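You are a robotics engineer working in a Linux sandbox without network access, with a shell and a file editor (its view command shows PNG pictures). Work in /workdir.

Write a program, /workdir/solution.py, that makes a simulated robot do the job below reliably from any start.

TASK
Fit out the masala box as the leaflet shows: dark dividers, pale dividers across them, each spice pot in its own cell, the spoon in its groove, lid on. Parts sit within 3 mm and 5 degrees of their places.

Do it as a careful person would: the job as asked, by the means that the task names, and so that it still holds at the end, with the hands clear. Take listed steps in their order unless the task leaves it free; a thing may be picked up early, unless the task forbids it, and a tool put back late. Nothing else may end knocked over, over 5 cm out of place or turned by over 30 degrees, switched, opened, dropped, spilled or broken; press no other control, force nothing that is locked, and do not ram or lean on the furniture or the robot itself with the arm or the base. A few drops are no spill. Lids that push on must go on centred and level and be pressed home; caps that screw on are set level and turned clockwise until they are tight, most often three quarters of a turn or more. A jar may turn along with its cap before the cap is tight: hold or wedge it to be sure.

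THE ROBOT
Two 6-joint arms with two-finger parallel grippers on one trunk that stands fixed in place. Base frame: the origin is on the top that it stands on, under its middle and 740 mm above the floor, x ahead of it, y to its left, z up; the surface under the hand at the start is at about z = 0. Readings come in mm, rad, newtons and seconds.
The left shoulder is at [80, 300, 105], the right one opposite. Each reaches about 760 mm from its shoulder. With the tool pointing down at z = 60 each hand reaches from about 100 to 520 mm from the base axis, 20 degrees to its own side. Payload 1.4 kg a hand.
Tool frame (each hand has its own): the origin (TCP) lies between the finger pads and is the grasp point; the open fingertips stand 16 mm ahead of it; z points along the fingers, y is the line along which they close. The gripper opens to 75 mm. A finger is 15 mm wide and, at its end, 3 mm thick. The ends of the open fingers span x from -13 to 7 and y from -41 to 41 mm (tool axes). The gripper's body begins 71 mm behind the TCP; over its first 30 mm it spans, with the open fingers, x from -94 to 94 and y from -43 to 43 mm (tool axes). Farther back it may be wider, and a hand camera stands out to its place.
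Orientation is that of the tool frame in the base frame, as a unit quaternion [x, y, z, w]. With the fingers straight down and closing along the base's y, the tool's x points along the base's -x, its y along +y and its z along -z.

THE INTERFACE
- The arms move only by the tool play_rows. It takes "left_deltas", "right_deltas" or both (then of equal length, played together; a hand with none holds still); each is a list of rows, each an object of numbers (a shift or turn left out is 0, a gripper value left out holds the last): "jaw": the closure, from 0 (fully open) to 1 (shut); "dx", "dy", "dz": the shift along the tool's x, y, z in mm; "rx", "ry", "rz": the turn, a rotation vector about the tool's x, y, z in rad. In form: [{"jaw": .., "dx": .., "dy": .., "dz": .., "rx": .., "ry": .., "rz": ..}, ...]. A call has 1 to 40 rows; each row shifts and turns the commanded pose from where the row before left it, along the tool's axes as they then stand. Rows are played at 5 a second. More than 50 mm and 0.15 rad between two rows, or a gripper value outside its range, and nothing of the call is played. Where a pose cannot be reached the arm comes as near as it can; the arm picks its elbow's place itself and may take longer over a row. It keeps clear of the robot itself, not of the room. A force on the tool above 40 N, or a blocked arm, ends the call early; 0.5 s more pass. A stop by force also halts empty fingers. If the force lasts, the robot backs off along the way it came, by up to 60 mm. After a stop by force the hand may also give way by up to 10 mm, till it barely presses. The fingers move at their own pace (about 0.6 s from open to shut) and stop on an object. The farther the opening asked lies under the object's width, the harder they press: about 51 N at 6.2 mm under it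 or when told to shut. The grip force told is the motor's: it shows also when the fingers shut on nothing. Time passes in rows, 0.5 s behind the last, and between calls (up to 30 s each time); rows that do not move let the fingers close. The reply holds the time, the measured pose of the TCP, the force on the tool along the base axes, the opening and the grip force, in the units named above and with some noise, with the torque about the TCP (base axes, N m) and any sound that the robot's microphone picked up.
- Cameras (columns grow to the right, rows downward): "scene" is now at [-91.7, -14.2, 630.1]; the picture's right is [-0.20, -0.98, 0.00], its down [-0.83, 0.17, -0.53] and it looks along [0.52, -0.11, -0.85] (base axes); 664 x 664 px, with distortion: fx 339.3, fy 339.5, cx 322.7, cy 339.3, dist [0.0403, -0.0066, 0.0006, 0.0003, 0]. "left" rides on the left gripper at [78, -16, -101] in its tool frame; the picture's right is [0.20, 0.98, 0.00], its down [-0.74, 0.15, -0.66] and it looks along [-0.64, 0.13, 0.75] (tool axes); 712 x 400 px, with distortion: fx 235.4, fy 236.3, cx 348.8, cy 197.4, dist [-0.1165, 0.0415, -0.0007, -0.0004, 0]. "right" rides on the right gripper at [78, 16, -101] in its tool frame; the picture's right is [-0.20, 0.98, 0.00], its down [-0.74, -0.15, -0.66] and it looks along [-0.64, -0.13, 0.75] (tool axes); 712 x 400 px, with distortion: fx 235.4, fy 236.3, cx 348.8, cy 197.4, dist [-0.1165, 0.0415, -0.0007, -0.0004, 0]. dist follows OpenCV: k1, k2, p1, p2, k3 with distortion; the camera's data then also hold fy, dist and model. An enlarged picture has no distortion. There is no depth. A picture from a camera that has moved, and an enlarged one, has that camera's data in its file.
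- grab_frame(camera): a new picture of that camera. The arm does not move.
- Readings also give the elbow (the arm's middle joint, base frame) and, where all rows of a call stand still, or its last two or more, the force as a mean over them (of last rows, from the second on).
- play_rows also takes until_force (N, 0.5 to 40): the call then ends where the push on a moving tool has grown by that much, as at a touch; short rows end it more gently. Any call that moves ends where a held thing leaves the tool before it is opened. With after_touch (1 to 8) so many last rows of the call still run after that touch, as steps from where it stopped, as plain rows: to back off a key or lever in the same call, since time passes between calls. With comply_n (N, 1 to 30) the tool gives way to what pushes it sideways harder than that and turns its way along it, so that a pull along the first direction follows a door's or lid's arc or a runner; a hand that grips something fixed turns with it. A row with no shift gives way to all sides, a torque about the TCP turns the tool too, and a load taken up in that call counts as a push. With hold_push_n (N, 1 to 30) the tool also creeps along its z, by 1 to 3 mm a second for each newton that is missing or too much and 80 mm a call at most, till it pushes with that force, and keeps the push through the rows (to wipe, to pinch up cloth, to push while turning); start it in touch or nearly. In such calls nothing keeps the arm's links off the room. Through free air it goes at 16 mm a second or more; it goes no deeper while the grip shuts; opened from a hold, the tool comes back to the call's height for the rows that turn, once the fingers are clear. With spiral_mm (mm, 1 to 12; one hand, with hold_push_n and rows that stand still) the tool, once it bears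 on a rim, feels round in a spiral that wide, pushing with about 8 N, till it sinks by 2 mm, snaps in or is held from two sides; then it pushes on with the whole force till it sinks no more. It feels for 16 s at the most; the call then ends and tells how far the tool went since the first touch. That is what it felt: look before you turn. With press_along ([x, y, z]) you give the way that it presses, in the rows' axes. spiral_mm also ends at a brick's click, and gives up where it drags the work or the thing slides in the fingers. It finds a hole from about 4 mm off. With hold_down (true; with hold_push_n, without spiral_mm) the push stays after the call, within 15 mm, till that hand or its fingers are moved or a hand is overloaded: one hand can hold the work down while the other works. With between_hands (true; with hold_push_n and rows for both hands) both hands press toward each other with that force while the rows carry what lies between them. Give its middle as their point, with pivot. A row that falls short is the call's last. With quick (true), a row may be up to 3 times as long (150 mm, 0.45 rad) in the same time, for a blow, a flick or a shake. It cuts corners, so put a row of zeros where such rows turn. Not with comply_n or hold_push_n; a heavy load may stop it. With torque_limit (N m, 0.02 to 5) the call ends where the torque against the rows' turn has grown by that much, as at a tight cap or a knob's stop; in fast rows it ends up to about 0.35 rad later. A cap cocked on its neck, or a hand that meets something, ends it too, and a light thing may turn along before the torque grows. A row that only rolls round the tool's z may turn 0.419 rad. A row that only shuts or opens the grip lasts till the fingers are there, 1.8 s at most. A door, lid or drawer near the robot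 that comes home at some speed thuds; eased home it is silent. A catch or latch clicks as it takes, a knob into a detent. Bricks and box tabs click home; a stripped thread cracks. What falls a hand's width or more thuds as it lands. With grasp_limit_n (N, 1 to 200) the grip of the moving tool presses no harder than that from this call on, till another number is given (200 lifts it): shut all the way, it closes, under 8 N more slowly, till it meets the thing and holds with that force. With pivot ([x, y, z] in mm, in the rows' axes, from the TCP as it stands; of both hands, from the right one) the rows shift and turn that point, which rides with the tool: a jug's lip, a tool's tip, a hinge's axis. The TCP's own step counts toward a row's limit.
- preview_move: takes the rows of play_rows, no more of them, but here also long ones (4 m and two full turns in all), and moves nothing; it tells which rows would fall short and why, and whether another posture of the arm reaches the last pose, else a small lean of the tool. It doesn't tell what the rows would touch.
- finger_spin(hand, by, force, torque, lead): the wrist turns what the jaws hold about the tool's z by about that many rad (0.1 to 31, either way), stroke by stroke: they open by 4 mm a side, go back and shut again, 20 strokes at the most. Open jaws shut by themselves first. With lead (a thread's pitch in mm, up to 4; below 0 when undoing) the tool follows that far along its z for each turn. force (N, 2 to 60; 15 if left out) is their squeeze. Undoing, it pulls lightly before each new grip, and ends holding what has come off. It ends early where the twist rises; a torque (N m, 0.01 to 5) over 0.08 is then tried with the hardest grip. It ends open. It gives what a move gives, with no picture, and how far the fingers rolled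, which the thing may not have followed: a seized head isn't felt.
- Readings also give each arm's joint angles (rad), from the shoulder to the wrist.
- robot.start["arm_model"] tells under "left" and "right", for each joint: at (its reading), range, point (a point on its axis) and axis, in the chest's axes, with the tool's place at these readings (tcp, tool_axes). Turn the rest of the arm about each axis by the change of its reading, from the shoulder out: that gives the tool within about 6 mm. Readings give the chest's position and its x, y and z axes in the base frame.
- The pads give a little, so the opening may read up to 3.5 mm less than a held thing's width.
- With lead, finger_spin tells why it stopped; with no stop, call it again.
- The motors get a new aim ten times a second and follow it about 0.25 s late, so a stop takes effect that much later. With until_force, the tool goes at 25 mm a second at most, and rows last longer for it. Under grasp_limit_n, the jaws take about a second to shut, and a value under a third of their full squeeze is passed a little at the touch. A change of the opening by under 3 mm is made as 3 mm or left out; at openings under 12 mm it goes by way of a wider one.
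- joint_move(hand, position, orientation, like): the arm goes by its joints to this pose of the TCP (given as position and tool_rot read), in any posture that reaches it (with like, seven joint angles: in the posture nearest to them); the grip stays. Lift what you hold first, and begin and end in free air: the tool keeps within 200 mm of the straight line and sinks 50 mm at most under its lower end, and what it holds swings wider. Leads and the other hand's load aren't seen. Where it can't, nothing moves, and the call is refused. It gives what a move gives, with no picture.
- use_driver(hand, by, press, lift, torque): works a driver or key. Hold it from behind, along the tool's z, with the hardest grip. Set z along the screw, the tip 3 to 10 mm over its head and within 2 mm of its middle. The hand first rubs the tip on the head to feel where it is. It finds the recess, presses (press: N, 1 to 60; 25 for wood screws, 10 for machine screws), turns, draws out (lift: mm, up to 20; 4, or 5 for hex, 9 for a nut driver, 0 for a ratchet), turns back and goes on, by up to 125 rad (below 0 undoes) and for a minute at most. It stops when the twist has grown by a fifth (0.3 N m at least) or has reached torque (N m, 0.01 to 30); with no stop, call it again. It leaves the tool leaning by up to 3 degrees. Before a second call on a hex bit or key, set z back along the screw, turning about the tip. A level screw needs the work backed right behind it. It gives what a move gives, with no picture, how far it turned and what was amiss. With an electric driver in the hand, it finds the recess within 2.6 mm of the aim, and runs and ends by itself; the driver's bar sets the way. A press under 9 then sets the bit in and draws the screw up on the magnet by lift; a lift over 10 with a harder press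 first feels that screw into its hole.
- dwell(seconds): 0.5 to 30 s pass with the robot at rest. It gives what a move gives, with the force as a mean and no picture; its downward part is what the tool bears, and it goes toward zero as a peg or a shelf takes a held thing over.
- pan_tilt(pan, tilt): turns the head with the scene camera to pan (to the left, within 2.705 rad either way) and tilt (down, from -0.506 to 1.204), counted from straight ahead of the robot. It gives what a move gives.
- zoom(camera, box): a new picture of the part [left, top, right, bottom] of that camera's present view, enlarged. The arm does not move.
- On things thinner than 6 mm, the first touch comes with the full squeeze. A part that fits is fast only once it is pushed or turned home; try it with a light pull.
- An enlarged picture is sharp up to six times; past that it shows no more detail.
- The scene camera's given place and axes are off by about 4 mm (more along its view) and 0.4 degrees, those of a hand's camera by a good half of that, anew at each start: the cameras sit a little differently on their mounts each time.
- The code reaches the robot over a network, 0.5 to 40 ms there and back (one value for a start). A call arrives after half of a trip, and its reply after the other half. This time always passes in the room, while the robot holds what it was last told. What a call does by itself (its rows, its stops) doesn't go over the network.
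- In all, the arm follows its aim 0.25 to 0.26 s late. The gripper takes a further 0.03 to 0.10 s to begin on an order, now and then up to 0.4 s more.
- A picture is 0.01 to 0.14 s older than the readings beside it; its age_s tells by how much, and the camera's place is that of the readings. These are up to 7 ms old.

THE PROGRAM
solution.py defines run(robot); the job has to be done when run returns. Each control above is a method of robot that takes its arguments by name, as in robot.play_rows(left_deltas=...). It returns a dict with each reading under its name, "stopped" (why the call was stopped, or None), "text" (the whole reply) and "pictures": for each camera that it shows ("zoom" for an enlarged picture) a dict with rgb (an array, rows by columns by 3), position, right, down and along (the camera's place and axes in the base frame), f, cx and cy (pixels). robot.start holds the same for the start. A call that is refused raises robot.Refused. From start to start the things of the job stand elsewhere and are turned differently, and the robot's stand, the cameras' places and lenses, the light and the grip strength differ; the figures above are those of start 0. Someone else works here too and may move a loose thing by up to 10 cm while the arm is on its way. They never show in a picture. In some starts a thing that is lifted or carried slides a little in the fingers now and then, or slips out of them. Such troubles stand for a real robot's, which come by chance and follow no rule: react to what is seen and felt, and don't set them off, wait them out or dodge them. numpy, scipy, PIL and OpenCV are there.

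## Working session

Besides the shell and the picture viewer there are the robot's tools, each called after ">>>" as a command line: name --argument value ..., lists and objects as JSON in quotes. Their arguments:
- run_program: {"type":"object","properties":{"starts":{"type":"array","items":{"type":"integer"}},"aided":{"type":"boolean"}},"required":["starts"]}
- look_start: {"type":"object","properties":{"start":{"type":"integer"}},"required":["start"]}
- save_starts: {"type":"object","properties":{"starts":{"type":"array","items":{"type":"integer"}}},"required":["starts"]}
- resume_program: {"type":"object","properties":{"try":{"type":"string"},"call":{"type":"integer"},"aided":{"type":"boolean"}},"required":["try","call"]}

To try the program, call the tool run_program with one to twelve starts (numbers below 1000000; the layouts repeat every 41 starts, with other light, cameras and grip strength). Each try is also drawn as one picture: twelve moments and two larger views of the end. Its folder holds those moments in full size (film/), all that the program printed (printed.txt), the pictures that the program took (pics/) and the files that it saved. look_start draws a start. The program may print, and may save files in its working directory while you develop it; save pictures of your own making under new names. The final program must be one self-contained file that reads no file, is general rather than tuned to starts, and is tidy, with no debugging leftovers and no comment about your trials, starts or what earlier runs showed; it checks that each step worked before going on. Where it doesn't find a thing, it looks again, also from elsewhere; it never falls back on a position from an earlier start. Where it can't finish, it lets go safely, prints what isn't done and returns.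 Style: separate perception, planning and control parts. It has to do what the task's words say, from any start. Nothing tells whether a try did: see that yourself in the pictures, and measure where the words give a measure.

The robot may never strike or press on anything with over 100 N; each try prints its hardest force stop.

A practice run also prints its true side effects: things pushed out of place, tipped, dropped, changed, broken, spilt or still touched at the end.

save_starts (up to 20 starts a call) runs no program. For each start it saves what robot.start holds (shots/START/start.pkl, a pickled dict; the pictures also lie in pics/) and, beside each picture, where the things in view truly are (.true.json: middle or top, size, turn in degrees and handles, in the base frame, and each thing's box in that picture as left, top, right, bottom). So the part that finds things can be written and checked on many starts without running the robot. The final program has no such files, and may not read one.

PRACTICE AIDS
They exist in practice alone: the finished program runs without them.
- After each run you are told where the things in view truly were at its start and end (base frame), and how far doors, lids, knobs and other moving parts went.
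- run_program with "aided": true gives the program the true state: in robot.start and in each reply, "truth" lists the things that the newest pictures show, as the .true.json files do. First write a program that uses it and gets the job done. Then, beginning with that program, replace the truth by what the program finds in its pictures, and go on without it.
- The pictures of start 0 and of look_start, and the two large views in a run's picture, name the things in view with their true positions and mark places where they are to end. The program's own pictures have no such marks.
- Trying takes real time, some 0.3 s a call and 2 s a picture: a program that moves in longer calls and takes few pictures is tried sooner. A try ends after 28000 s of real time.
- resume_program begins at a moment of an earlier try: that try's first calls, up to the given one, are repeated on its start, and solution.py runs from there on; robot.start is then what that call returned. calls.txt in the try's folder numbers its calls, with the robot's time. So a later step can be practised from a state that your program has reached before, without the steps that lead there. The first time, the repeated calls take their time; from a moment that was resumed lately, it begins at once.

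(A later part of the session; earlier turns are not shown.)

```bash
cd /workdir/runs; n=$(grep -n "TRUTH pink" 031_start262/log.txt | head -1 | cut -d: -f1); sed -n "1,$((n+6))p" 031_start262/log.txt | awk '/^== checkpoint call 322/{f=1} f' | grep -v "zoom\|preview_move ok\|^   fit\|^   colour" | cut -c1-170 | tail -95
```

```text
>> grasp green pot [right tilt 50 cost 3.1] 
#400 t=357.6 play_rows r n=5 jaw=[]  p=[ 282.6 -461.8   29.8] F=[-0.9  2.   1.1] op=58.0 g=0.1
#401 t=358.5 play_rows r n=2 jaw=[]  p=[ 283.7 -462.    29.6] F=[-1.2  1.2  0.1] op=58.0 g=0.1
#402 t=360.0 play_rows r n=1 jaw=[1.0]  p=[ 284.2 -462.8   29.7] F=[0.2 0.2 0.4] op=48.4 g=50.3
#403 t=362.4 play_rows r n=7 jaw=[]  p=[ 284.7 -462.9   91.2] F=[-0.4  0.8 -0.7] op=0.0 g=38.3 STOPPED stopped in row 7 (right hand): the held thing left the tool; the co
!! TROUBLE stopped in row 7 (right hand): the held thing left the tool; the commanded pose is now the measured one
>> back_off 
#404 t=363.3 play_rows r n=2 jaw=[]  p=[ 284.1 -463.1   95.9] F=[ 0.2  0.5 -1.3] op=0.0 g=39.0
>> take_stock 
>> park 
#405 t=364.1 joint_move 
#407 t=370.8 play_rows r n=30 jaw=[]  p=[ 316.9 -297.7  504. ] F=[ 1.2 -4.5  5.3] op=0.0 g=38.8
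#408 t=0.0 grab_frame ['scene']
   astray green pot 0.60 146 [ 272.3 -526.4   20. ] lean 134 True truth [([290.0, -457.0, 25.0], 90)]
   astray green pot 0.32 161 [ 227.1 -538.3   17.4] lean 142 True truth [([290.0, -457.0, 25.0], 90)]
>> park 
#431 t=0.0 grab_frame ['scene']
   astray green pot 0.67 149 [ 277.1 -533.8   11.3] lean 133 True truth [([290.0, -457.0, 25.0], 90)]
>> choose green pot 
>> look_closer green pot
>> calibrate right
#445 t=405.7 play_rows r n=19 jaw=[0.0]  p=[ 212.9 -463.4  201.6] F=[ 1.9 -2.6  4.5] op=75.2 g=0.1
!! TROUBLE the green pot is not where it was
>> back_off 
>> take_stock 
>> park 
#448 t=410.6 play_rows r n=19 jaw=[]  p=[ 316.8 -297.8  504.4] F=[ 1.1 -4.1  3.8] op=75.2 g=0.1
#449 t=0.0 grab_frame ['scene']
   astray green pot 0.65 168 [ 267.8 -518.6   19.2] lean 180 True truth [([290.0, -457.0, 25.0], 90)]
>> choose green pot 
>> look_closer green pot
>> calibrate right
#473 t=427.9 play_rows r n=19 jaw=[0.0]  p=[ 214.1 -462.4  202.6] F=[ 4.2 -2.8  5. ] op=75.2 g=0.0
>> take green pot [right tilt 40 cost 27.5]
#478 t=436.8 play_rows r n=21 jaw=[0.23]  p=[ 264.5 -525.6   73. ] F=[ 0.2 -0.1  1.3] op=58.0 g=0.1
!! TROUBLE the green pot is not where it was
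>> back_off 
#480 t=438.2 play_rows r n=4 jaw=[]  p=[ 264.2 -523.9   94.6] F=[ 0.1  0.9 -1.7] op=58.0 g=0.0
>> take_stock 
>> park 
#482 t=445.8 play_rows r n=34 jaw=[]  p=[ 315.6 -297.   506.6] F=[ 1.  -4.6  6.3] op=58.0 g=0.0
#483 t=0.0 grab_frame ['scene']
   astray green pot 0.64 168 [ 267.4 -518.1   19.9] lean 180 True truth [([290.0, -457.0, 25.0], 90)]
>> choose green pot 
>> look_closer green pot
>> calibrate right
#507 t=463.3 play_rows r n=19 jaw=[0.0]  p=[ 215.5 -465.1  202.4] F=[0.4 1.6 3. ] op=75.2 g=0.1
>> take green pot [right tilt 40 cost 27.5]
#512 t=472.2 play_rows r n=21 jaw=[0.23]  p=[ 264.1 -525.6   74. ] F=[ 0.3 -0.5  1.8] op=58.0 g=0.1
!! TROUBLE the green pot is not where it was
>> back_off 
#514 t=473.6 play_rows r n=4 jaw=[]  p=[ 264.6 -524.7   93.7] F=[ 0.3 -0.5 -1.7] op=58.0 g=0.0
>> take_stock 
>> park 
#516 t=481.0 play_rows r n=34 jaw=[]  p=[ 316.6 -297.   504.6] F=[ 0.  -1.3 -1.6] op=58.0 g=0.0
#517 t=0.0 grab_frame ['scene']
   astray green pot 0.56 167 [ 266.8 -517.3   31.8] lean 172 True truth [([290.0, -457.0, 25.0], 90)]
>> park 
#539 t=0.0 grab_frame ['scene']
   astray green pot 0.57 167 [ 266.3 -516.5   32.9] lean 172 True truth [([290.0, -457.0, 25.0], 90)]
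   astray green pot 0.29 156 [ 209.2 -519.5   46.6] lean 137 True truth [([290.0, -457.0, 25.0], 90)]
#552 t=512.8 pan_tilt 
#553 t=0.0 grab_frame ['scene']
   astray green pot 0.56 169 [ 266.6 -519.9   31.9] lean 176 True truth [([290.0, -457.0, 25.0], 90)]
   astray green pot 0.24 166 [ 225.1 -527.9   11.6] lean 144 True truth [([290.0, -457.0, 25.0], 90)]
#566 t=532.1 pan_tilt 
#567 t=0.0 grab_frame ['scene']
   astray green pot 0.59 168 [ 268.  -515.6   32.2] lean 172 True truth [([290.0, -457.0, 25.0], 90)]
#581 t=547.7 play_rows r n=19 jaw=[0.0]  p=[ 213.9 -463.2  202.7] F=[ 2.4 -3.   5.2] op=75.2 g=0.0
#582 t=0.0 grab_frame ['right']
   astray green pot 0.61 155 [ 262.9 -515.1   35.9] lean 169 True truth [([290.0, -457.0, 25.0], 90)]
>> choose green pot 
>> look_closer green pot
>> calibrate right
#596 t=560.2 play_rows r n=4 jaw=[0.0]  p=[ 213.6 -462.5  202.7] F=[ 2.6 -3.6  4.6] op=75.2 g=0.0
>> take green pot [right tilt 11 cost 32.4]
#601 t=563.6 play_rows r n=11 jaw=[0.23]  p=[ 266.2 -519.2   95.6] F=[ 2.7 -2.8  3.4] op=58.0 g=0.0
#603 t=564.7 play_rows r n=2 jaw=[]  p=[ 268.2 -519.7   81.1] F=[-0.4 -0.1  0.6] op=58.0 g=0.0
#605 t=565.9 play_rows r n=2 jaw=[]  p=[ 270.2 -519.9   79.7] F=[0.3 0.5 1. ] op=58.0 g=0.2
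>> grasp green pot [right tilt 11 cost 32.4] 
#606 t=567.6 play_rows r n=6 jaw=[]  p=[ 270.4 -520.    38. ] F=[-0.3  0.1  0.6] op=58.0 g=0.0
   TRUTH green cardamom pot [290.0, -457.0, 25.0] -> [271.0, -517.0, 21.0] yaw -22.0->68.0 tilt 180
#607 t=569.0 play_rows r n=1 jaw=[1.0]  p=[ 270.4 -520.5   37.8] F=[-0.1 -0.9  1.6] op=48.8 g=49.8
#608 t=571.0 play_rows r n=7 jaw=[]  p=[ 270.  -519.9   94.3] F=[-0.2 -0.2 -2.7] op=48.8 g=50.7
>> set_aside green pot [right tilt 11 cost 32.4]
#610 t=577.0 play_rows r n=27 jaw=[]  p=[154.5  60.7 111.3] F=[3.2 0.3 3.6] op=48.8 g=50.1
   HELD green pot moved [ 7.2 -6.5  0.3] tilt 127 z 94.0
#611 t=0.0 grab_frame ['right']
   TRUTH pink rose petal pot [124.0, -69.0, 21.0] -> [125.0, -56.0, 26.0] yaw -130.0->179.0 tilt 85
#613 t=578.7 play_rows r n=5 jaw=[]  p=[161.6 114.3  63.1] F=[1.3 3.5 0.5] op=48.8 g=49.3
   TRUTH pink rose petal pot [125.0, -56.0, 26.0] -> [124.0, -66.0, 25.0] yaw 179.0->165.0 tilt 90
#614 t=579.6 play_rows r n=2 jaw=[]  p=[161.2 105.9  50.5] F=[-0.7 -3.  -1.6] op=48.8 g=49.9
#615 t=581.1 play_rows r n=5 jaw=[]  p=[166.  120.3  49.3] F=[-1.3 -2.2  2.6] op=48.8 g=50.4
#616 t=582.0 play_rows r n=1 jaw=[0.0]  p=[165.6 116.8  42. ] F=[-0.8 -0.6  1.1] op=74.4 g=0.0
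   HELD green pot moved [  8.8  -6.3 -13.8] tilt 90 z 25.0
```

```bash
cd /workdir; ls; ls dev | head -100; wc -l dev/s/*.py
```

```text
dev
pics
runs
shots
solution.py
start0
C8.pkl
a.png
a1.py
a2.py
a3.py
a4.py
a5.py
a6.py
a7.pkl
a7.py
a8.py
a9.py
b.png
base.py
bm.py
build.sh
c1.py
c2.py
c3.pkl
c3.py
c4.py
c5.py
cam.py
chk.py
d2.py
d3.pkl
d3.py
d4.py
d5.py
dims.py
e.py
e1.py
e2.py
e3.py
e4.py
e5.py
e6.py
ed.py
final.py
final_solution.py
fing.py
fit0.py
hook.py
kin0.py
ld.py
lf.py
m1.png
m2.png
mk.py
mont.py
p1.py
pchk.py
q1.py
q10.py
q11.py
q2.py
q3.py
q4.py
q5.py
q6.py
q7.py
q8.py
q9.py
res1.pkl
res2.pkl
rp.py
rr.py
s
s_014
s_015
s_016
s_018
s_021
s_022
s_024
s_027
s_028
s_029
s_030
s_031
sight.pkl
sm.py
sm2.sh
sol.py
summ.py
t1.py
t134.py
t135.py
t2.py
t3.py
t4.py
tile.py
tl.py
tt.py
u1.py
u10.py
u11.py
u12.py
u13.py
   208 dev/s/10_geometry.py
    71 dev/s/20_kit.py
    51 dev/s/25_estimate.py
   165 dev/s/30_arms.py
   105 dev/s/35_world.py
   232 dev/s/40_fitting.py
   179 dev/s/45_search.py
   378 dev/s/50_eyes.py
   397 dev/s/60_planning.py
   147 dev/s/70_control.py
   407 dev/s/80_job.py
  2340 total
```

```bash
cd /workdir/dev; cat s/60_planning.py
```

```text
# ======================================================================================
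# Planning
# ======================================================================================

@dataclass
class Handling:
    """How one kind of part is taken and set down."""

    width: float        # between the fingers
    top: float          # the height of what the fingers hold
    holds: tuple        # pairs, the best first: how far towards the camera it is held, and how far below that top
    approach: float     # the opening on the way down to it
    release: float      # the opening that lets it go
    hover: float        # how far over its place it clears everything
    entry: float        # how far over its place it begins to go in
    play: float         # how well it is lined up before that
    seated: float       # how far over its place it may be let go
    grips: tuple        # the hand's headings on it, in degrees
    turns: tuple        # the turns that leave it looking the same
    best_tilt: float = 0.0      # the hand's tilt, in degrees, from which the camera sees it best

    def grip(self, hold, heading, tilt):
        """The tool's pose in the part's frame."""
        R, (off_centre, depth) = pointing(heading, tilt), hold
        lowest = (np.array([(8, 0, FINGERTIP), (-5, 0, FINGERTIP)]) @ R[2]).min()
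        middle = -rz(heading)[:, 0] * max(0, off_centre - 7.4 * max(0, tilt)) - R @ (0, 0, 9)
        return pose(R, (*middle[:2], self.top - depth - lowest))


ALL_ROUND, BOTH_WAYS = tuple(range(0, 360, 15)), (0, 180)
HANDLING = {
    "dark": Handling(width=4, top=DIVIDER_HEIGHT, holds=((12, 17), (40, 14), (64, 14)), approach=22, release=15,
                     hover=38, entry=28, play=1.1, seated=4.0, grips=BOTH_WAYS, turns=BOTH_WAYS, best_tilt=23),
    "pale": Handling(width=4, top=DIVIDER_HEIGHT, holds=((12, 17), (62, 14)), approach=22, release=15,
                     hover=38, entry=28, play=1.1, seated=4.0, grips=BOTH_WAYS, turns=BOTH_WAYS, best_tilt=23),
    "pot": Handling(width=50, top=POT_HEIGHT, holds=((0, 14),), approach=75, release=58,
                    hover=50, entry=28, play=1.6, seated=4.0, grips=ALL_ROUND, turns=ALL_ROUND),
    "spoon": Handling(width=9, top=6, holds=((0, 6.5),), approach=32, release=15,
                      hover=36, entry=14, play=1.6, seated=5.0, grips=BOTH_WAYS, turns=(0,)),
    "lid": Handling(width=20, top=56, holds=((0, 17),), approach=50, release=45,
                    hover=46, entry=10, play=1.2, seated=3.5, grips=ALL_ROUND, turns=BOTH_WAYS)}
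SHALLOW_HOLD = (0, 9)         # for a pot that has fallen in among other things
PICK_HOVER = 48.0
SAG = 16.0                    # how much higher a load is carried, since the arm gives and the load may slide
# How near to its place a part has to be: by the task, to be left alone for good, and to be left until the next review.
ALLOWED, CLOSE, ROUGHLY = 3.0, 2.3, 4.5
TILTS = np.array([0, 8, 16, 23, 30, 36, 42, 47, 52, 56, 60, -10, -20, -30]) * DEG
FLATTEST_IN_BOX = 45 * DEG    # a flatter hand has its camera too low to see into the box

HULLS = {"box": Shape([(-98, 98, -114, 114, 0, RIM)], step=50),
         "lid": Shape([(-98, 98, -114, 114, 0, 33)], drums=[(0, 0, 10, 33, 56)], step=50),
         "rack": Shape([(-88, 88, -50, 50, 0, 32)], step=50),
         "rest": Shape([(-56, 56, -15, 15, 0, 19)], step=50),
         "leaflet": Shape([(0, 70, -210, 210, 0, 300)], step=50), "pot": POT}
MAST = Shape([(-150, -70, -45, 45, 0, 700)], drums=[(-60, 0, 60, 0, 60)], step=200)
ARM_FOOT = Shape([(-36, 36, -100, 100, 0, 20)], drums=[(5, 0, 55, 0, 150)], step=200)
BEYOND_TABLE = 75.0


def raised(T, height):
    return shift(z=height) @ T


def over(tool, height):
    """The tool's pose at this height over another. A hand that is stretched out flat also draws back."""
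    outward = tool[:2, 2]
    flatness = np.clip(7 * (np.hypot(*outward) - 0.7), 0, 1)
    return shift(*-outward * height * flatness, height) @ tool


def approach_opening(thing):
    how = HANDLING[thing.kind]
    cramped = thing.astray or isinstance(thing.base, Thing) and thing.base.kind == "box"
    return how.release if cramped else how.approach


def load_points(thing):
    """Points on a carried thing, in its own frame."""
    if thing.kind == "pot":
        return np.vstack([circle(POT_RADIUS, z, 10) for z in (0, 21, POT_HEIGHT)])
    low, high = HULLS.get(thing.kind, thing.shape).bounds
    steps = [np.linspace(low[i], high[i], 2 + int((high[i] - low[i]) / 25)) for i in (0, 1)]
    return grid(*steps, (0, min(high[2], 33)))


def centred(thing, place):
    """A thing's place in the tool's frame once the fingers have closed on it and squared it."""
    axis = place[:3, 2] if thing.kind in ("pot", "lid") else None
    if axis is None:
        across = place[:3, 1] * np.sign(place[1, 1])
        turn = rot(np.cross(across, (0, 1, 0)))
    else:
        turn = rot(np.cross(axis, axis * (1, 0, 1)))
    held = apply(place, (0, 0, HANDLING[thing.kind].top - 8))
    return pose(turn, held * (1, 0, 1)) @ shift(*-held) @ place


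def misfit(thing, at, place):
    """How far a thing's farthest point lies beside its place, and how high its highest foot stands over it."""
    off = inv(place) @ at
    if thing.kind == "pot":
        return np.hypot(*off[:2, 3]), off[2, 3] + POT_RADIUS * np.sin(lean_of(off))
    feet = grid(*thing.shape.bounds.T[:2], [0])
    moved = apply(off, feet) - feet
    return np.abs(moved[:, :2]).max(), moved[:, 2].max()


def in_place(thing, base, target, within):
    if thing.base is not base or not thing.known:
        return False
    off = min((inv(target @ flat(0, 0, turn * DEG)) @ thing.place for turn in HANDLING[thing.kind].turns),
              key=lambda off: abs(yaw_of(off)))
    turned = thing.kind != "pot" and abs(yaw_of(off)) > 3.5 * DEG
    return np.linalg.norm(off[:3, 3]) < within and lean_of(off) < 4 * DEG and not turned


class Transfer:
    """One arm's way to take a thing and to set it down at target, a pose in the frame of base."""

    def __init__(self, cost, arm, grip, base, target):
        self.cost, self.arm, self.grip, self.base, self.target = cost, arm, grip, base, target

    @property
    def endwise(self):
        """Whether the fingers take the thing by its top and its bottom."""
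        return abs(self.grip[2, 1]) > 0.7

    @property
    def goal(self):
        return self.target if self.base is None else self.base.pose @ self.target


class Planner:
    def __init__(self, world, arms):
        self.world, self.arms = world, arms
        self.barred = {arm: [] for arm in arms.values()}

    # ---- room ----

    def _obstacles(self):
        """The things that stand in the way, each with a shape that covers it."""
        for thing in self.world.things:
            if thing.known and not isinstance(thing.base, Arm):
                if thing.kind in ("rack", "rest") and not self.world.on(thing):
                    yield thing, thing.shape
                elif thing.kind in HULLS or thing.base is None:
                    yield thing, HULLS.get(thing.kind, thing.shape)

    def _gaps(self, arm, stances, opening, load=None, touching=()):
        """For each stance, a tool pose with its joints: the least gap to the surroundings, and to the robot itself.

        The fingers may be in among the things given as touching. The other arm is taken to be parked.
        """
        fingers, body = finger_points(opening), body_balls(arm.hand)
        carried = np.zeros((0, 3)) if load is None else apply(load.place, load_points(load))
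        hand = np.vstack([fingers, carried, body[:, :3]])
        links_at = np.array([arm_balls(arm.hand, q) for _, q in stances])
        points = np.concatenate([[apply(T, hand) for T, _ in stances], links_at[..., :3]], 1)
        radii = np.r_[np.zeros(len(fingers)), np.full(len(carried), SAG / 2), body[:, 3], links_at[0, :, 3]]
        index = np.arange(len(radii))
        is_finger, is_link = index < len(fingers), index >= len(hand)
        flattened = points.reshape(-1, 3)

        def gaps_to(shape, T):
            return shape.distance(apply(inv(T), flattened)).reshape(points.shape[:2]) - radii

        outer = np.where(is_finger & bool(touching), np.inf, points[..., 2] - radii)
        outer = np.minimum(outer, self.world.inside_table(flattened).reshape(outer.shape) + BEYOND_TABLE - radii)
        for thing, hull in self._obstacles():
            outer = np.minimum(outer, np.where(is_finger & (thing in touching), np.inf, gaps_to(hull, thing.pose)))
        inner = gaps_to(MAST, np.eye(4))
        for other in self.arms.values():
            to_foot = gaps_to(ARM_FOOT, shift(*BASES[other.hand]))
            inner = np.minimum(inner, np.where(is_link & (other is arm), np.inf, to_foot))
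            if other is arm:
                balls, counted = links_at[:, None, :2], ~is_link
            else:
                body = body_balls(other.hand)
                body[:, :3] = apply(tool_at(other.hand, other.park), body[:, :3])
                balls, counted = np.vstack([arm_balls(other.hand, other.park), body])[None, None], True
            between_balls = np.linalg.norm(points[:, :, None] - balls[..., :3], axis=-1) - balls[..., 3]
            inner = np.minimum(inner, np.where(counted, between_balls.min(2) - radii, np.inf))
        return outer.min(1), inner.min(1)

    def clearance(self, arm, stances, opening, load=None):
        return np.minimum(*self._gaps(arm, stances, opening, load))

    def bar(self, arm, tool):
        """Notes a tool pose at which the arm turned out not to be able to work."""
        q = arm.model.joints(tool)
        if q is not None:
            self.barred[arm].append(q)

    def _near_barred(self, arm, q):
        distances = np.array([np.linalg.norm(q - other) for other in self.barred[arm]])
        return np.inf if (distances < 0.06).any() else 8 * np.exp(-0.5 * (distances / 0.35) ** 2).sum()

    def strain(self, arm, tools, hover, opening, touching):
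        """What speaks against working at each of these tool poses and over it; infinite where it cannot be done."""
        costs, stances = np.full(len(tools), np.inf), {}
        for i, T in enumerate(tools):
            if abs(T[2, 1]) < np.sin(15 * DEG) and joint_room(joints_for(arm.hand, T)) > -0.1:
                pair = [(at, arm.model.joints(at)) for at in (T, over(T, hover))]
                if min(joint_room(q) for _, q in pair) > 0.03:
                    stances[i] = pair
        if stances:
            gaps = self._gaps(arm, sum(stances.values(), []), opening, touching=touching)
            for (i, pair), outer, inner in zip(stances.items(), *(part.reshape(-1, 2).min(1) for part in gaps)):
                room, elbow, q = min(joint_room(q) for _, q in pair), min(q[2] for _, q in pair), pair[0][1]
                if min(outer, inner) > 2.5:
                    costs[i] = (25 * max(0, 0.18 - room) + 6 * max(0, 0.8 - elbow) + 0.4 * abs(q[5]) + abs(q[4])
                                + 0.5 * max(0, 14 - outer) + 0.12 * max(0, 55 - inner) + self._near_barred(arm, q))
        return costs

    def _pick_costs(self, arm, thing, tools):
        return self.strain(arm, tools, PICK_HOVER, approach_opening(thing), (thing, thing.base))

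    def _place_costs(self, arm, thing, base, tools):
        how = HANDLING[thing.kind]
        return self.strain(arm, tools, how.hover + 10, how.release, (thing, base))

    # ---- which arm, which grip ----

    def transfers(self, thing, start, base, target):
        """The best way for each arm that can take the thing from start to target, the best first."""
        how, best = HANDLING[thing.kind], {}
        goal = target if base is None else base.pose @ target
        holds = how.holds + (SHALLOW_HOLD,) * (thing.astray and thing.kind == "pot")
        for arm, hold, tilt in itertools.product(self.arms.values(), holds, TILTS):
            awkward = (0.1 * abs(tilt / DEG - how.best_tilt) * (3 if how.best_tilt else 1) + (tilt < 0)
                       + (0.1 * max(0, abs(tilt) / DEG - 25)) ** 2 + 0.16 * (hold[0] - holds[0][0])
                       + 4 * (hold is SHALLOW_HOLD))
            if arm in best and best[arm].cost < awkward or base is not None and tilt > FLATTEST_IN_BOX:
                continue
            grips = {heading: how.grip(hold, heading * DEG, tilt) for heading in how.grips}
            picks = dict(zip(grips, self._pick_costs(arm, thing, [start @ grip for grip in grips.values()])))
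            if min(picks.values()) == np.inf:
                continue
            places = dict(zip(grips, self._place_costs(arm, thing, base, [goal @ grip for grip in grips.values()])))
            cost, heading, turn = min((awkward + picks[h] + places[(h + turn) % 360], h, turn)
                                      for h in how.grips for turn in how.turns)
            if cost < (best[arm].cost if arm in best else np.inf):
                best[arm] = Transfer(cost, arm, grips[heading], base, target @ flat(0, 0, turn * DEG))
        return sorted(best.values(), key=lambda transfer: transfer.cost)

    def pairing(self, things, targets):
        """Gives each of some things that are alike the target that suits it."""
        def cost(thing, target):
            options = thing.known and self.transfers(thing, thing.pose, self.world.box, target)
            return options[0].cost if options else 1e3
        return min((dict(zip(things, order)) for order in itertools.permutations(targets)),
                   key=lambda pairs: sum(cost(*pair) for pair in pairs.items()))

    def free_spots(self, thing):
        """Places on the table with room for this thing, well apart, those in reach of both arms first."""
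        spots = grid(np.arange(100, 660, 20), np.arange(-700, 701, 20), [10])
        gaps = np.min([hull.distance(apply(inv(other.pose), spots))
                       for other, hull in self._obstacles() if other is not thing]
                      + [ARM_FOOT.distance(spots - base) - 50 for base in BASES.values()]
                      + [self.world.inside_table(spots) - 30], 0) - thing.radius
        spots, gaps, chosen = spots[gaps > 5, :2], gaps[gaps > 5], []
        for spot in spots[np.argsort(np.hypot(spots[:, 0] - 230, 1.3 * spots[:, 1]) - 4 * np.minimum(gaps, 35))]:
            if all(np.hypot(*(spot - other)) > 55 for other in chosen):
                chosen.append(spot)
        return [flat(*spot) for spot in chosen]

    def _relays(self, thing, base, target):
        """Transfers to spots on the table from where the thing can go on to its target."""
        for spot in self.free_spots(thing):
            first = apart(spot, thing.pose) > 60 and self.transfers(thing, thing.pose, None, spot)
            onward = first and self.transfers(thing, spot, base, target)
            if onward:
                first[0].cost = max(first[0].cost, onward[0].cost) + 5
                yield first[0]

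    def landings(self, arm, thing, grip, lie=UPRIGHT):
        """Transfers of a thing in this grip to spots on the table; it is let go at lie, counted from the spot."""
        for spot in self.free_spots(thing):
            targets = [spot @ flat(0, 0, turn * DEG) @ lie for turn in ALL_ROUND]
            costs = self._place_costs(arm, thing, None, [target @ grip for target in targets])
            if costs.min() < np.inf:
                yield Transfer(costs.min(), arm, grip, None, targets[costs.argmin()])

    def _fallen(self, pot, arm, tools, turn, extra):
        """Transfers that take a fallen pot at the first of these tool poses that will do, turn it, and let it go."""
        picks = self._pick_costs(arm, pot, tools) + 6 * np.arange(len(tools))
        if picks.min() < np.inf:
            lie = pose(turn @ pot.pose[:3, :3])
            lie = raised(lie, -apply(lie, load_points(pot))[:, 2].min())
            for transfer in itertools.islice(self.landings(arm, pot, inv(pot.pose) @ tools[picks.argmin()], lie), 4):
                transfer.cost += picks.min() + extra
                yield transfer

    def _rightings(self, pot):
        """Transfers that help a fallen pot up: to its foot, from its head to its side, or out into the open."""
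        middle, lean = apply(pot.pose, (0, 0, POT_HEIGHT / 2)), lean_of(pot.pose)
        upward = pot.pose[:3, 2] * np.sign(pot.pose[2, 2])
        azimuths = [np.arctan2(*pot.pose[1::-1, 2])] if lean < 170 * DEG else np.array(ALL_ROUND[::3]) * DEG
        for arm, azimuth, (side, flattest) in itertools.product(self.arms.values(), azimuths, ((1, 55), (-1, 40))):
            for slant in (40, 30, 15, 0):
                R = pointing(azimuth + (side < 0) * np.pi, -side * slant * DEG)
                left = max(0, lean - (slant + flattest) * DEG)
                if left < 37 * DEG or lean > 130 * DEG and left < 115 * DEG:
                    tools = [pose(R, middle + along * upward - R @ (0, 0, 7)) for along in (0, 8, 15)]
                    yield from self._fallen(pot, arm, tools, rot(rz(azimuth)[:, 1] * (left - lean)), 15 * left)
            for tilt in (0, 16, 30) if abs(lean - 90 * DEG) < 15 * DEG else ():
                R = pointing(azimuth + side * np.pi / 2, tilt * DEG)
                tools = [pose(R, middle + (0, 0, up) - R @ (0, 0, 9)) for up in (10, 18)]
                yield from self._fallen(pot, arm, tools, np.eye(3), 25)

    def next_transfer(self, thing, base, target):
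        """The transfer to make now: straight to the target, or first to a spot from where that is easier."""
        lean, options = lean_of(thing.pose), []
        if lean < 60 * DEG:
            options += self.transfers(thing, thing.pose, base, target)
            if thing.kind in ("pot", "lid") and (not options or options[0].cost > 13):
                options += itertools.islice(self._relays(thing, base, target), 5)
        if thing.kind == "pot" and lean > 25 * DEG and not options:
            options += self._rightings(thing)
        if not options:
            raise Trouble(f"no arm can bring the {thing.name} to its place")
        return min(options, key=lambda transfer: transfer.cost)

    # ---- ways ----

    def _way(self, arm, end, load, rise, pull):
        """Stances from here to the joints given, lifted by rise and drawn in by pull as far as the joints allow."""
        here, there = arm.pose, arm.model.true(end)
        length = np.linalg.norm(there[:3, 3] - here[:3, 3]) + 2 * rise
        count = int(max(np.abs(end - arm.q).max() / 0.1, length / 25)) + 2
        lowest, stances = min(here[2, 3], there[2, 3]), []
        rise = rise and max(rise, min(abs(here[2, 3] - there[2, 3]), 120))
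        level = load is not None and max(lean_of(T @ load.place) for T in (here, there)) < 15 * DEG
        for part in np.linspace(0, 1, count + 1)[1:-1]:
            hump = min(1.0, 5 * min(part, 1 - part))
            q = arm.q + (end - arm.q) * part * part * (3 - 2 * part)
            T = arm.model.true(q)
            if level:
                up = (T @ load.place)[:3, 2]
                T[:3, :3] = rot(np.cross(up, (0, 0, 1)) * min(1.0, 2 * hump)) @ T[:3, :3]
            T[:3, 3] -= rz(q[0])[:, 0] * pull * hump
            T[2, 3] = max(T[2, 3], lowest + rise * hump)
            q = arm.model.joints_toward(q, T)
            stances.append((arm.model.true(q), q))
        return [(here, arm.q), *stances, (there, end)]

    def routes(self, arm, end):
        """Lists of joint angles along ways to these: first those with room to spare, then the tight ones."""
        load, tight = self.world.load(arm), []
        for rise, pull in ((25, 0), (0, 0), (55, 0), (25, 70), (100, 0), (70, 130), (70, -90), (170, 50), (170, -120)):
            stances = self._way(arm, end, load, rise, pull)
            gaps = self.clearance(arm, stances, max(arm.opening, 60 * (load is None)), load)
            from_start, to_end = (np.array([np.linalg.norm(T[:3, 3] - stances[i][0][:3, 3]) for T, _ in stances])
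                                  for i in (0, -1))
            wanted = np.minimum(18, np.minimum(gaps[0] + 0.15 * from_start, gaps[-1] + 0.15 * to_end) - 3)
            lack, route = (wanted - gaps).max(), [q for _, q in stances[1:]]
            if lack <= 0:
                yield route
            elif lack < 12:
                tight.append((lack, route))
        yield from (route for _, route in sorted(tight, key=lambda entry: entry[0]))

    def aside(self, arm):
        """The stance in which a loaded arm keeps its load upright and is least in the way."""
        load, options = self.world.load(arm), []
        for swing, far in itertools.product(np.arange(-60, 61, 20) * DEG, (260, 340, 420)):
            R = rz(swing - arm.q[0]) @ arm.pose[:3, :3]
            T = pose(R, BASES[arm.hand] + rz(swing)[:, 0] * far + (0, 0, 150))
            q = arm.model.joints(T)
            if joint_room(q) > 0.03 and self.clearance(arm, [(T, q)], arm.opening, load)[0] > 25:
                options.append((abs(T[1, 3]) - 0.5 * T[0, 3], q))
        return max(options, key=lambda option: option[0])[1] if options else arm.q

    def nearer_arm(self, point):
        return min(self.arms.values(), key=lambda arm: np.linalg.norm(point - BASES[arm.hand]))

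    def sweep(self, likely):
        """Pairs of an arm and a point for it to overlook: first the likely points, then the whole table."""
        return [(self.nearer_arm(point), point) for point in likely] + [
            (arm, BASES[arm.hand] + rz(swing * DEG)[:, 0] * far) for arm in self.arms.values()
            for swing, far in ((0, 560), (50, 520), (100, 330), (0, 330), (-50, 520), (-100, 330))]

    def viewpoints(self, arm, point):
        """Clear stances from which the hand's camera overlooks this point, with differing wrists."""
        way = point[:2] - BASES[arm.hand][:2]
        azimuth, far = np.arctan2(way[1], way[0]), np.hypot(*way)
        for roll, height, back in ((0, 200, 110), (45, 150, 70), (-45, 150, 70), (0, 130, 60), (25, 230, 160)):
            for tilt, nearest in ((12, 330), (20, 330), (30, 330), (40, 330), (0, 250), (-12, 230)):
                R = rz(azimuth) @ ry(-tilt * DEG) @ pointing(roll * DEG)
                ahead = rz(azimuth + 0.6 * roll * DEG)[:, 0] * (back + 2.5 * (tilt - 12))
                T = pose(R, BASES[arm.hand] + rz(azimuth)[:, 0] * np.clip(far, nearest, 560) - ahead + (0, 0, height))
                q, (_, down, depth) = arm.model.joints(T), apply(inv(T @ arm.camera.mount), point * (1, 1, 0))
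                if down > -0.6 * depth and joint_room(q) > 0.05 and self.clearance(arm, [(T, q)], FULL_OPENING)[0] > 35:
                    yield q
                    break
```

```bash
cd /workdir/dev; cat s/70_control.py
```

```text
# ======================================================================================
# Control
# ======================================================================================

MOST_ROWS = 40


def straight(start, end, step=30.0, turn=0.12):
    """Poses along a straight line, the last of them at its end."""
    way = change(start, end)
    count = int(max(np.linalg.norm(way[:3]) / step, np.linalg.norm(way[3:]) / turn)) + 1
    return [between(start, end, (i + 1) / count) for i in range(count)]


def offset_like(T, actual, wanted):
    """T, shifted and turned about its own origin as it takes to get from actual to wanted."""
    return pose(wanted[:3, :3] @ actual[:3, :3].T @ T[:3, :3], T[:3, 3] + wanted[:3, 3] - actual[:3, 3])


def rows_along(aims):
    """The rows that lead from the first of these poses through the others."""
    return [dict(zip(("dx", "dy", "dz", "rx", "ry", "rz"), change(A, B).tolist())) for A, B in zip(aims, aims[1:])]


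class Hands:
    """Moves the arms. Tool poses are true ones, as far as the arms' models know them."""

    def __init__(self, robot, arms, planner):
        self.robot, self.arms, self.planner = robot, arms, planner

    def _take(self, reply):
        for arm in self.arms.values():
            arm.read(reply)
        return reply

    def play(self, arm, aims, jaw=None):
        """Leads the commanded pose through these aims. Returns whether the arm could reach them all."""
        for first in range(0, len(aims), MOST_ROWS):
            rows = rows_along([arm.aim, *aims[first:first + MOST_ROWS]])
            if jaw is not None:
                rows[0]["jaw"] = float(jaw)
            try:
                reply = self._take(self.robot.play_rows(**{f"{arm.hand}_deltas": rows}))
            except self.robot.Refused as refusal:
                raise Trouble(str(refusal)) from None
            arm.aim = aims[first + len(rows) - 1]
            if reply["stopped"] or "out of reach" in reply["text"]:
                arm.aim, arm.aim_sure = arm.reading, False
                if reply["stopped"]:
                    raise Trouble(reply["stopped"])
                return False
        return True

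    def _would_follow(self, arm, aims):
        """Asks the robot whether it can follow these aims."""
        picked = [aims[i] for i in np.linspace(len(aims) - 1, 0, min(len(aims), MOST_ROWS)).astype(int)[::-1]]
        try:
            reply = self.robot.preview_move(**{f"{arm.hand}_deltas": rows_along([arm.aim, *picked])})
        except self.robot.Refused:
            return False
        return "fall short" not in reply["text"]

    def _anchor(self, arm):
        """Makes the commanded pose a known one again; the hand must be in free air."""
        if not arm.aim_sure:
            aim = arm.reading
            try:
                self._take(self.robot.joint_move(hand=arm.hand, position=aim[:3, 3].tolist(),
                                                 orientation=Rotation.from_matrix(aim[:3, :3]).as_quat().tolist()))
                arm.aim, arm.aim_sure = aim, True
            except self.robot.Refused:
                arm.aim = aim

    def _way(self, arm, end, onward=()):
        """Aims along a clear way to these joint angles, or None. The robot has to accept them and the onward ones."""
        for other in self.arms.values():
            if other is not arm and not other.parked and end is not arm.park:
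                self.travel(other, other.park)
        self._anchor(arm)
        for route in itertools.islice(self.planner.routes(arm, end), 5):
            aims = [arm.aim]
            for q in route:
                aims += straight(aims[-1], tool_at(arm.hand, q), 45, 0.14)
            if self._would_follow(arm, [*aims[1:], *onward]):
                return aims[1:]
        return None

    def can_reach(self, arm, end):
        return self._way(arm, end) is not None

    def can_work(self, arm, tool, hover):
        """Whether the arm can get over this tool pose, down to it, and a little to each side of it."""
        stances = [arm.model.joints(T) for T in (over(tool, hover), *(shift(*p) @ tool for p in circle(6, -1, 4)))]
        if any(q is None for q in stances):
            return False
        return self._way(arm, stances[0], [tool_at(arm.hand, q) for q in stances[1:]]) is not None

    def travel(self, arm, end, opening=None):
        """Takes the arm along a clear way to these joint angles."""
        aims = self._way(arm, end)
        if aims is None:
            arm.aim_sure = False
            raise Trouble(f"the {arm.hand} arm has no clear way")
        if not self.play(arm, aims, None if opening is None else 1 - opening / FULL_OPENING):
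            raise Trouble(f"the {arm.hand} arm fell short")

    def travel_over(self, arm, tool, height, opening=None):
        """Takes the hand to this height over a tool pose; with a load, as much higher as it may sag."""
        end = arm.model.joints(over(tool, height / 2))
        if joint_room(end) < 0:
            raise Trouble(f"the {arm.hand} arm cannot get there")
        height += SAG * (self.planner.world.load(arm) is not None)
        self.travel(arm, arm.model.joints_toward(end, over(tool, height)), opening)

    def aim_for(self, arm, tool):
        """The command that brings the tool to this pose, if it trails its command as it does now."""
        return offset_like(arm.aim, arm.reading, arm.reading_at(tool))

    def go(self, arm, tool, step=20.0):
        """Moves in a straight line. Returns whether the arm could reach all of it."""
        aims = straight(arm.aim, self.aim_for(arm, tool), step)
        return self.play(arm, aims + aims[-1:])

    def lift(self, arm, height):
        """Raises the hand by this much, as straight as its joints allow."""
        self.go(arm, arm.model.true(arm.model.joints_toward(arm.q, over(arm.pose, height))), 12)

    def settle(self, arm, tool, level=1.0, height=2.0, turn=0.5, tries=4):
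        """Corrects until the readings put the tool this near to the pose, in mm and degrees."""
        for _ in range(tries):
            off, turned = arm.pose[:3, 3] - tool[:3, 3], np.linalg.norm(change(arm.pose, tool)[3:])
            if np.hypot(*off[:2]) < level and abs(off[2]) < height and turned < turn * DEG:
                return
            if not self.go(arm, tool):
                raise Trouble(f"the {arm.hand} arm fell short")

    def wiggle(self, arm, aim, place, radius, turn):
        """Circles what the hand holds at this place in it, twisting it to and fro, and comes back."""
        middle = aim @ place
        angles = np.arange(1, 13) * np.pi / 3
        path = [flat(radius * np.cos(a), radius * np.sin(a), turn * np.sin(0.6 * a)) for a in angles]
        self.play(arm, [middle @ step @ inv(place) for step in path] + [aim])

    def jaws(self, arm, opening):
        self.play(arm, [arm.aim], 1 - opening / FULL_OPENING)
```

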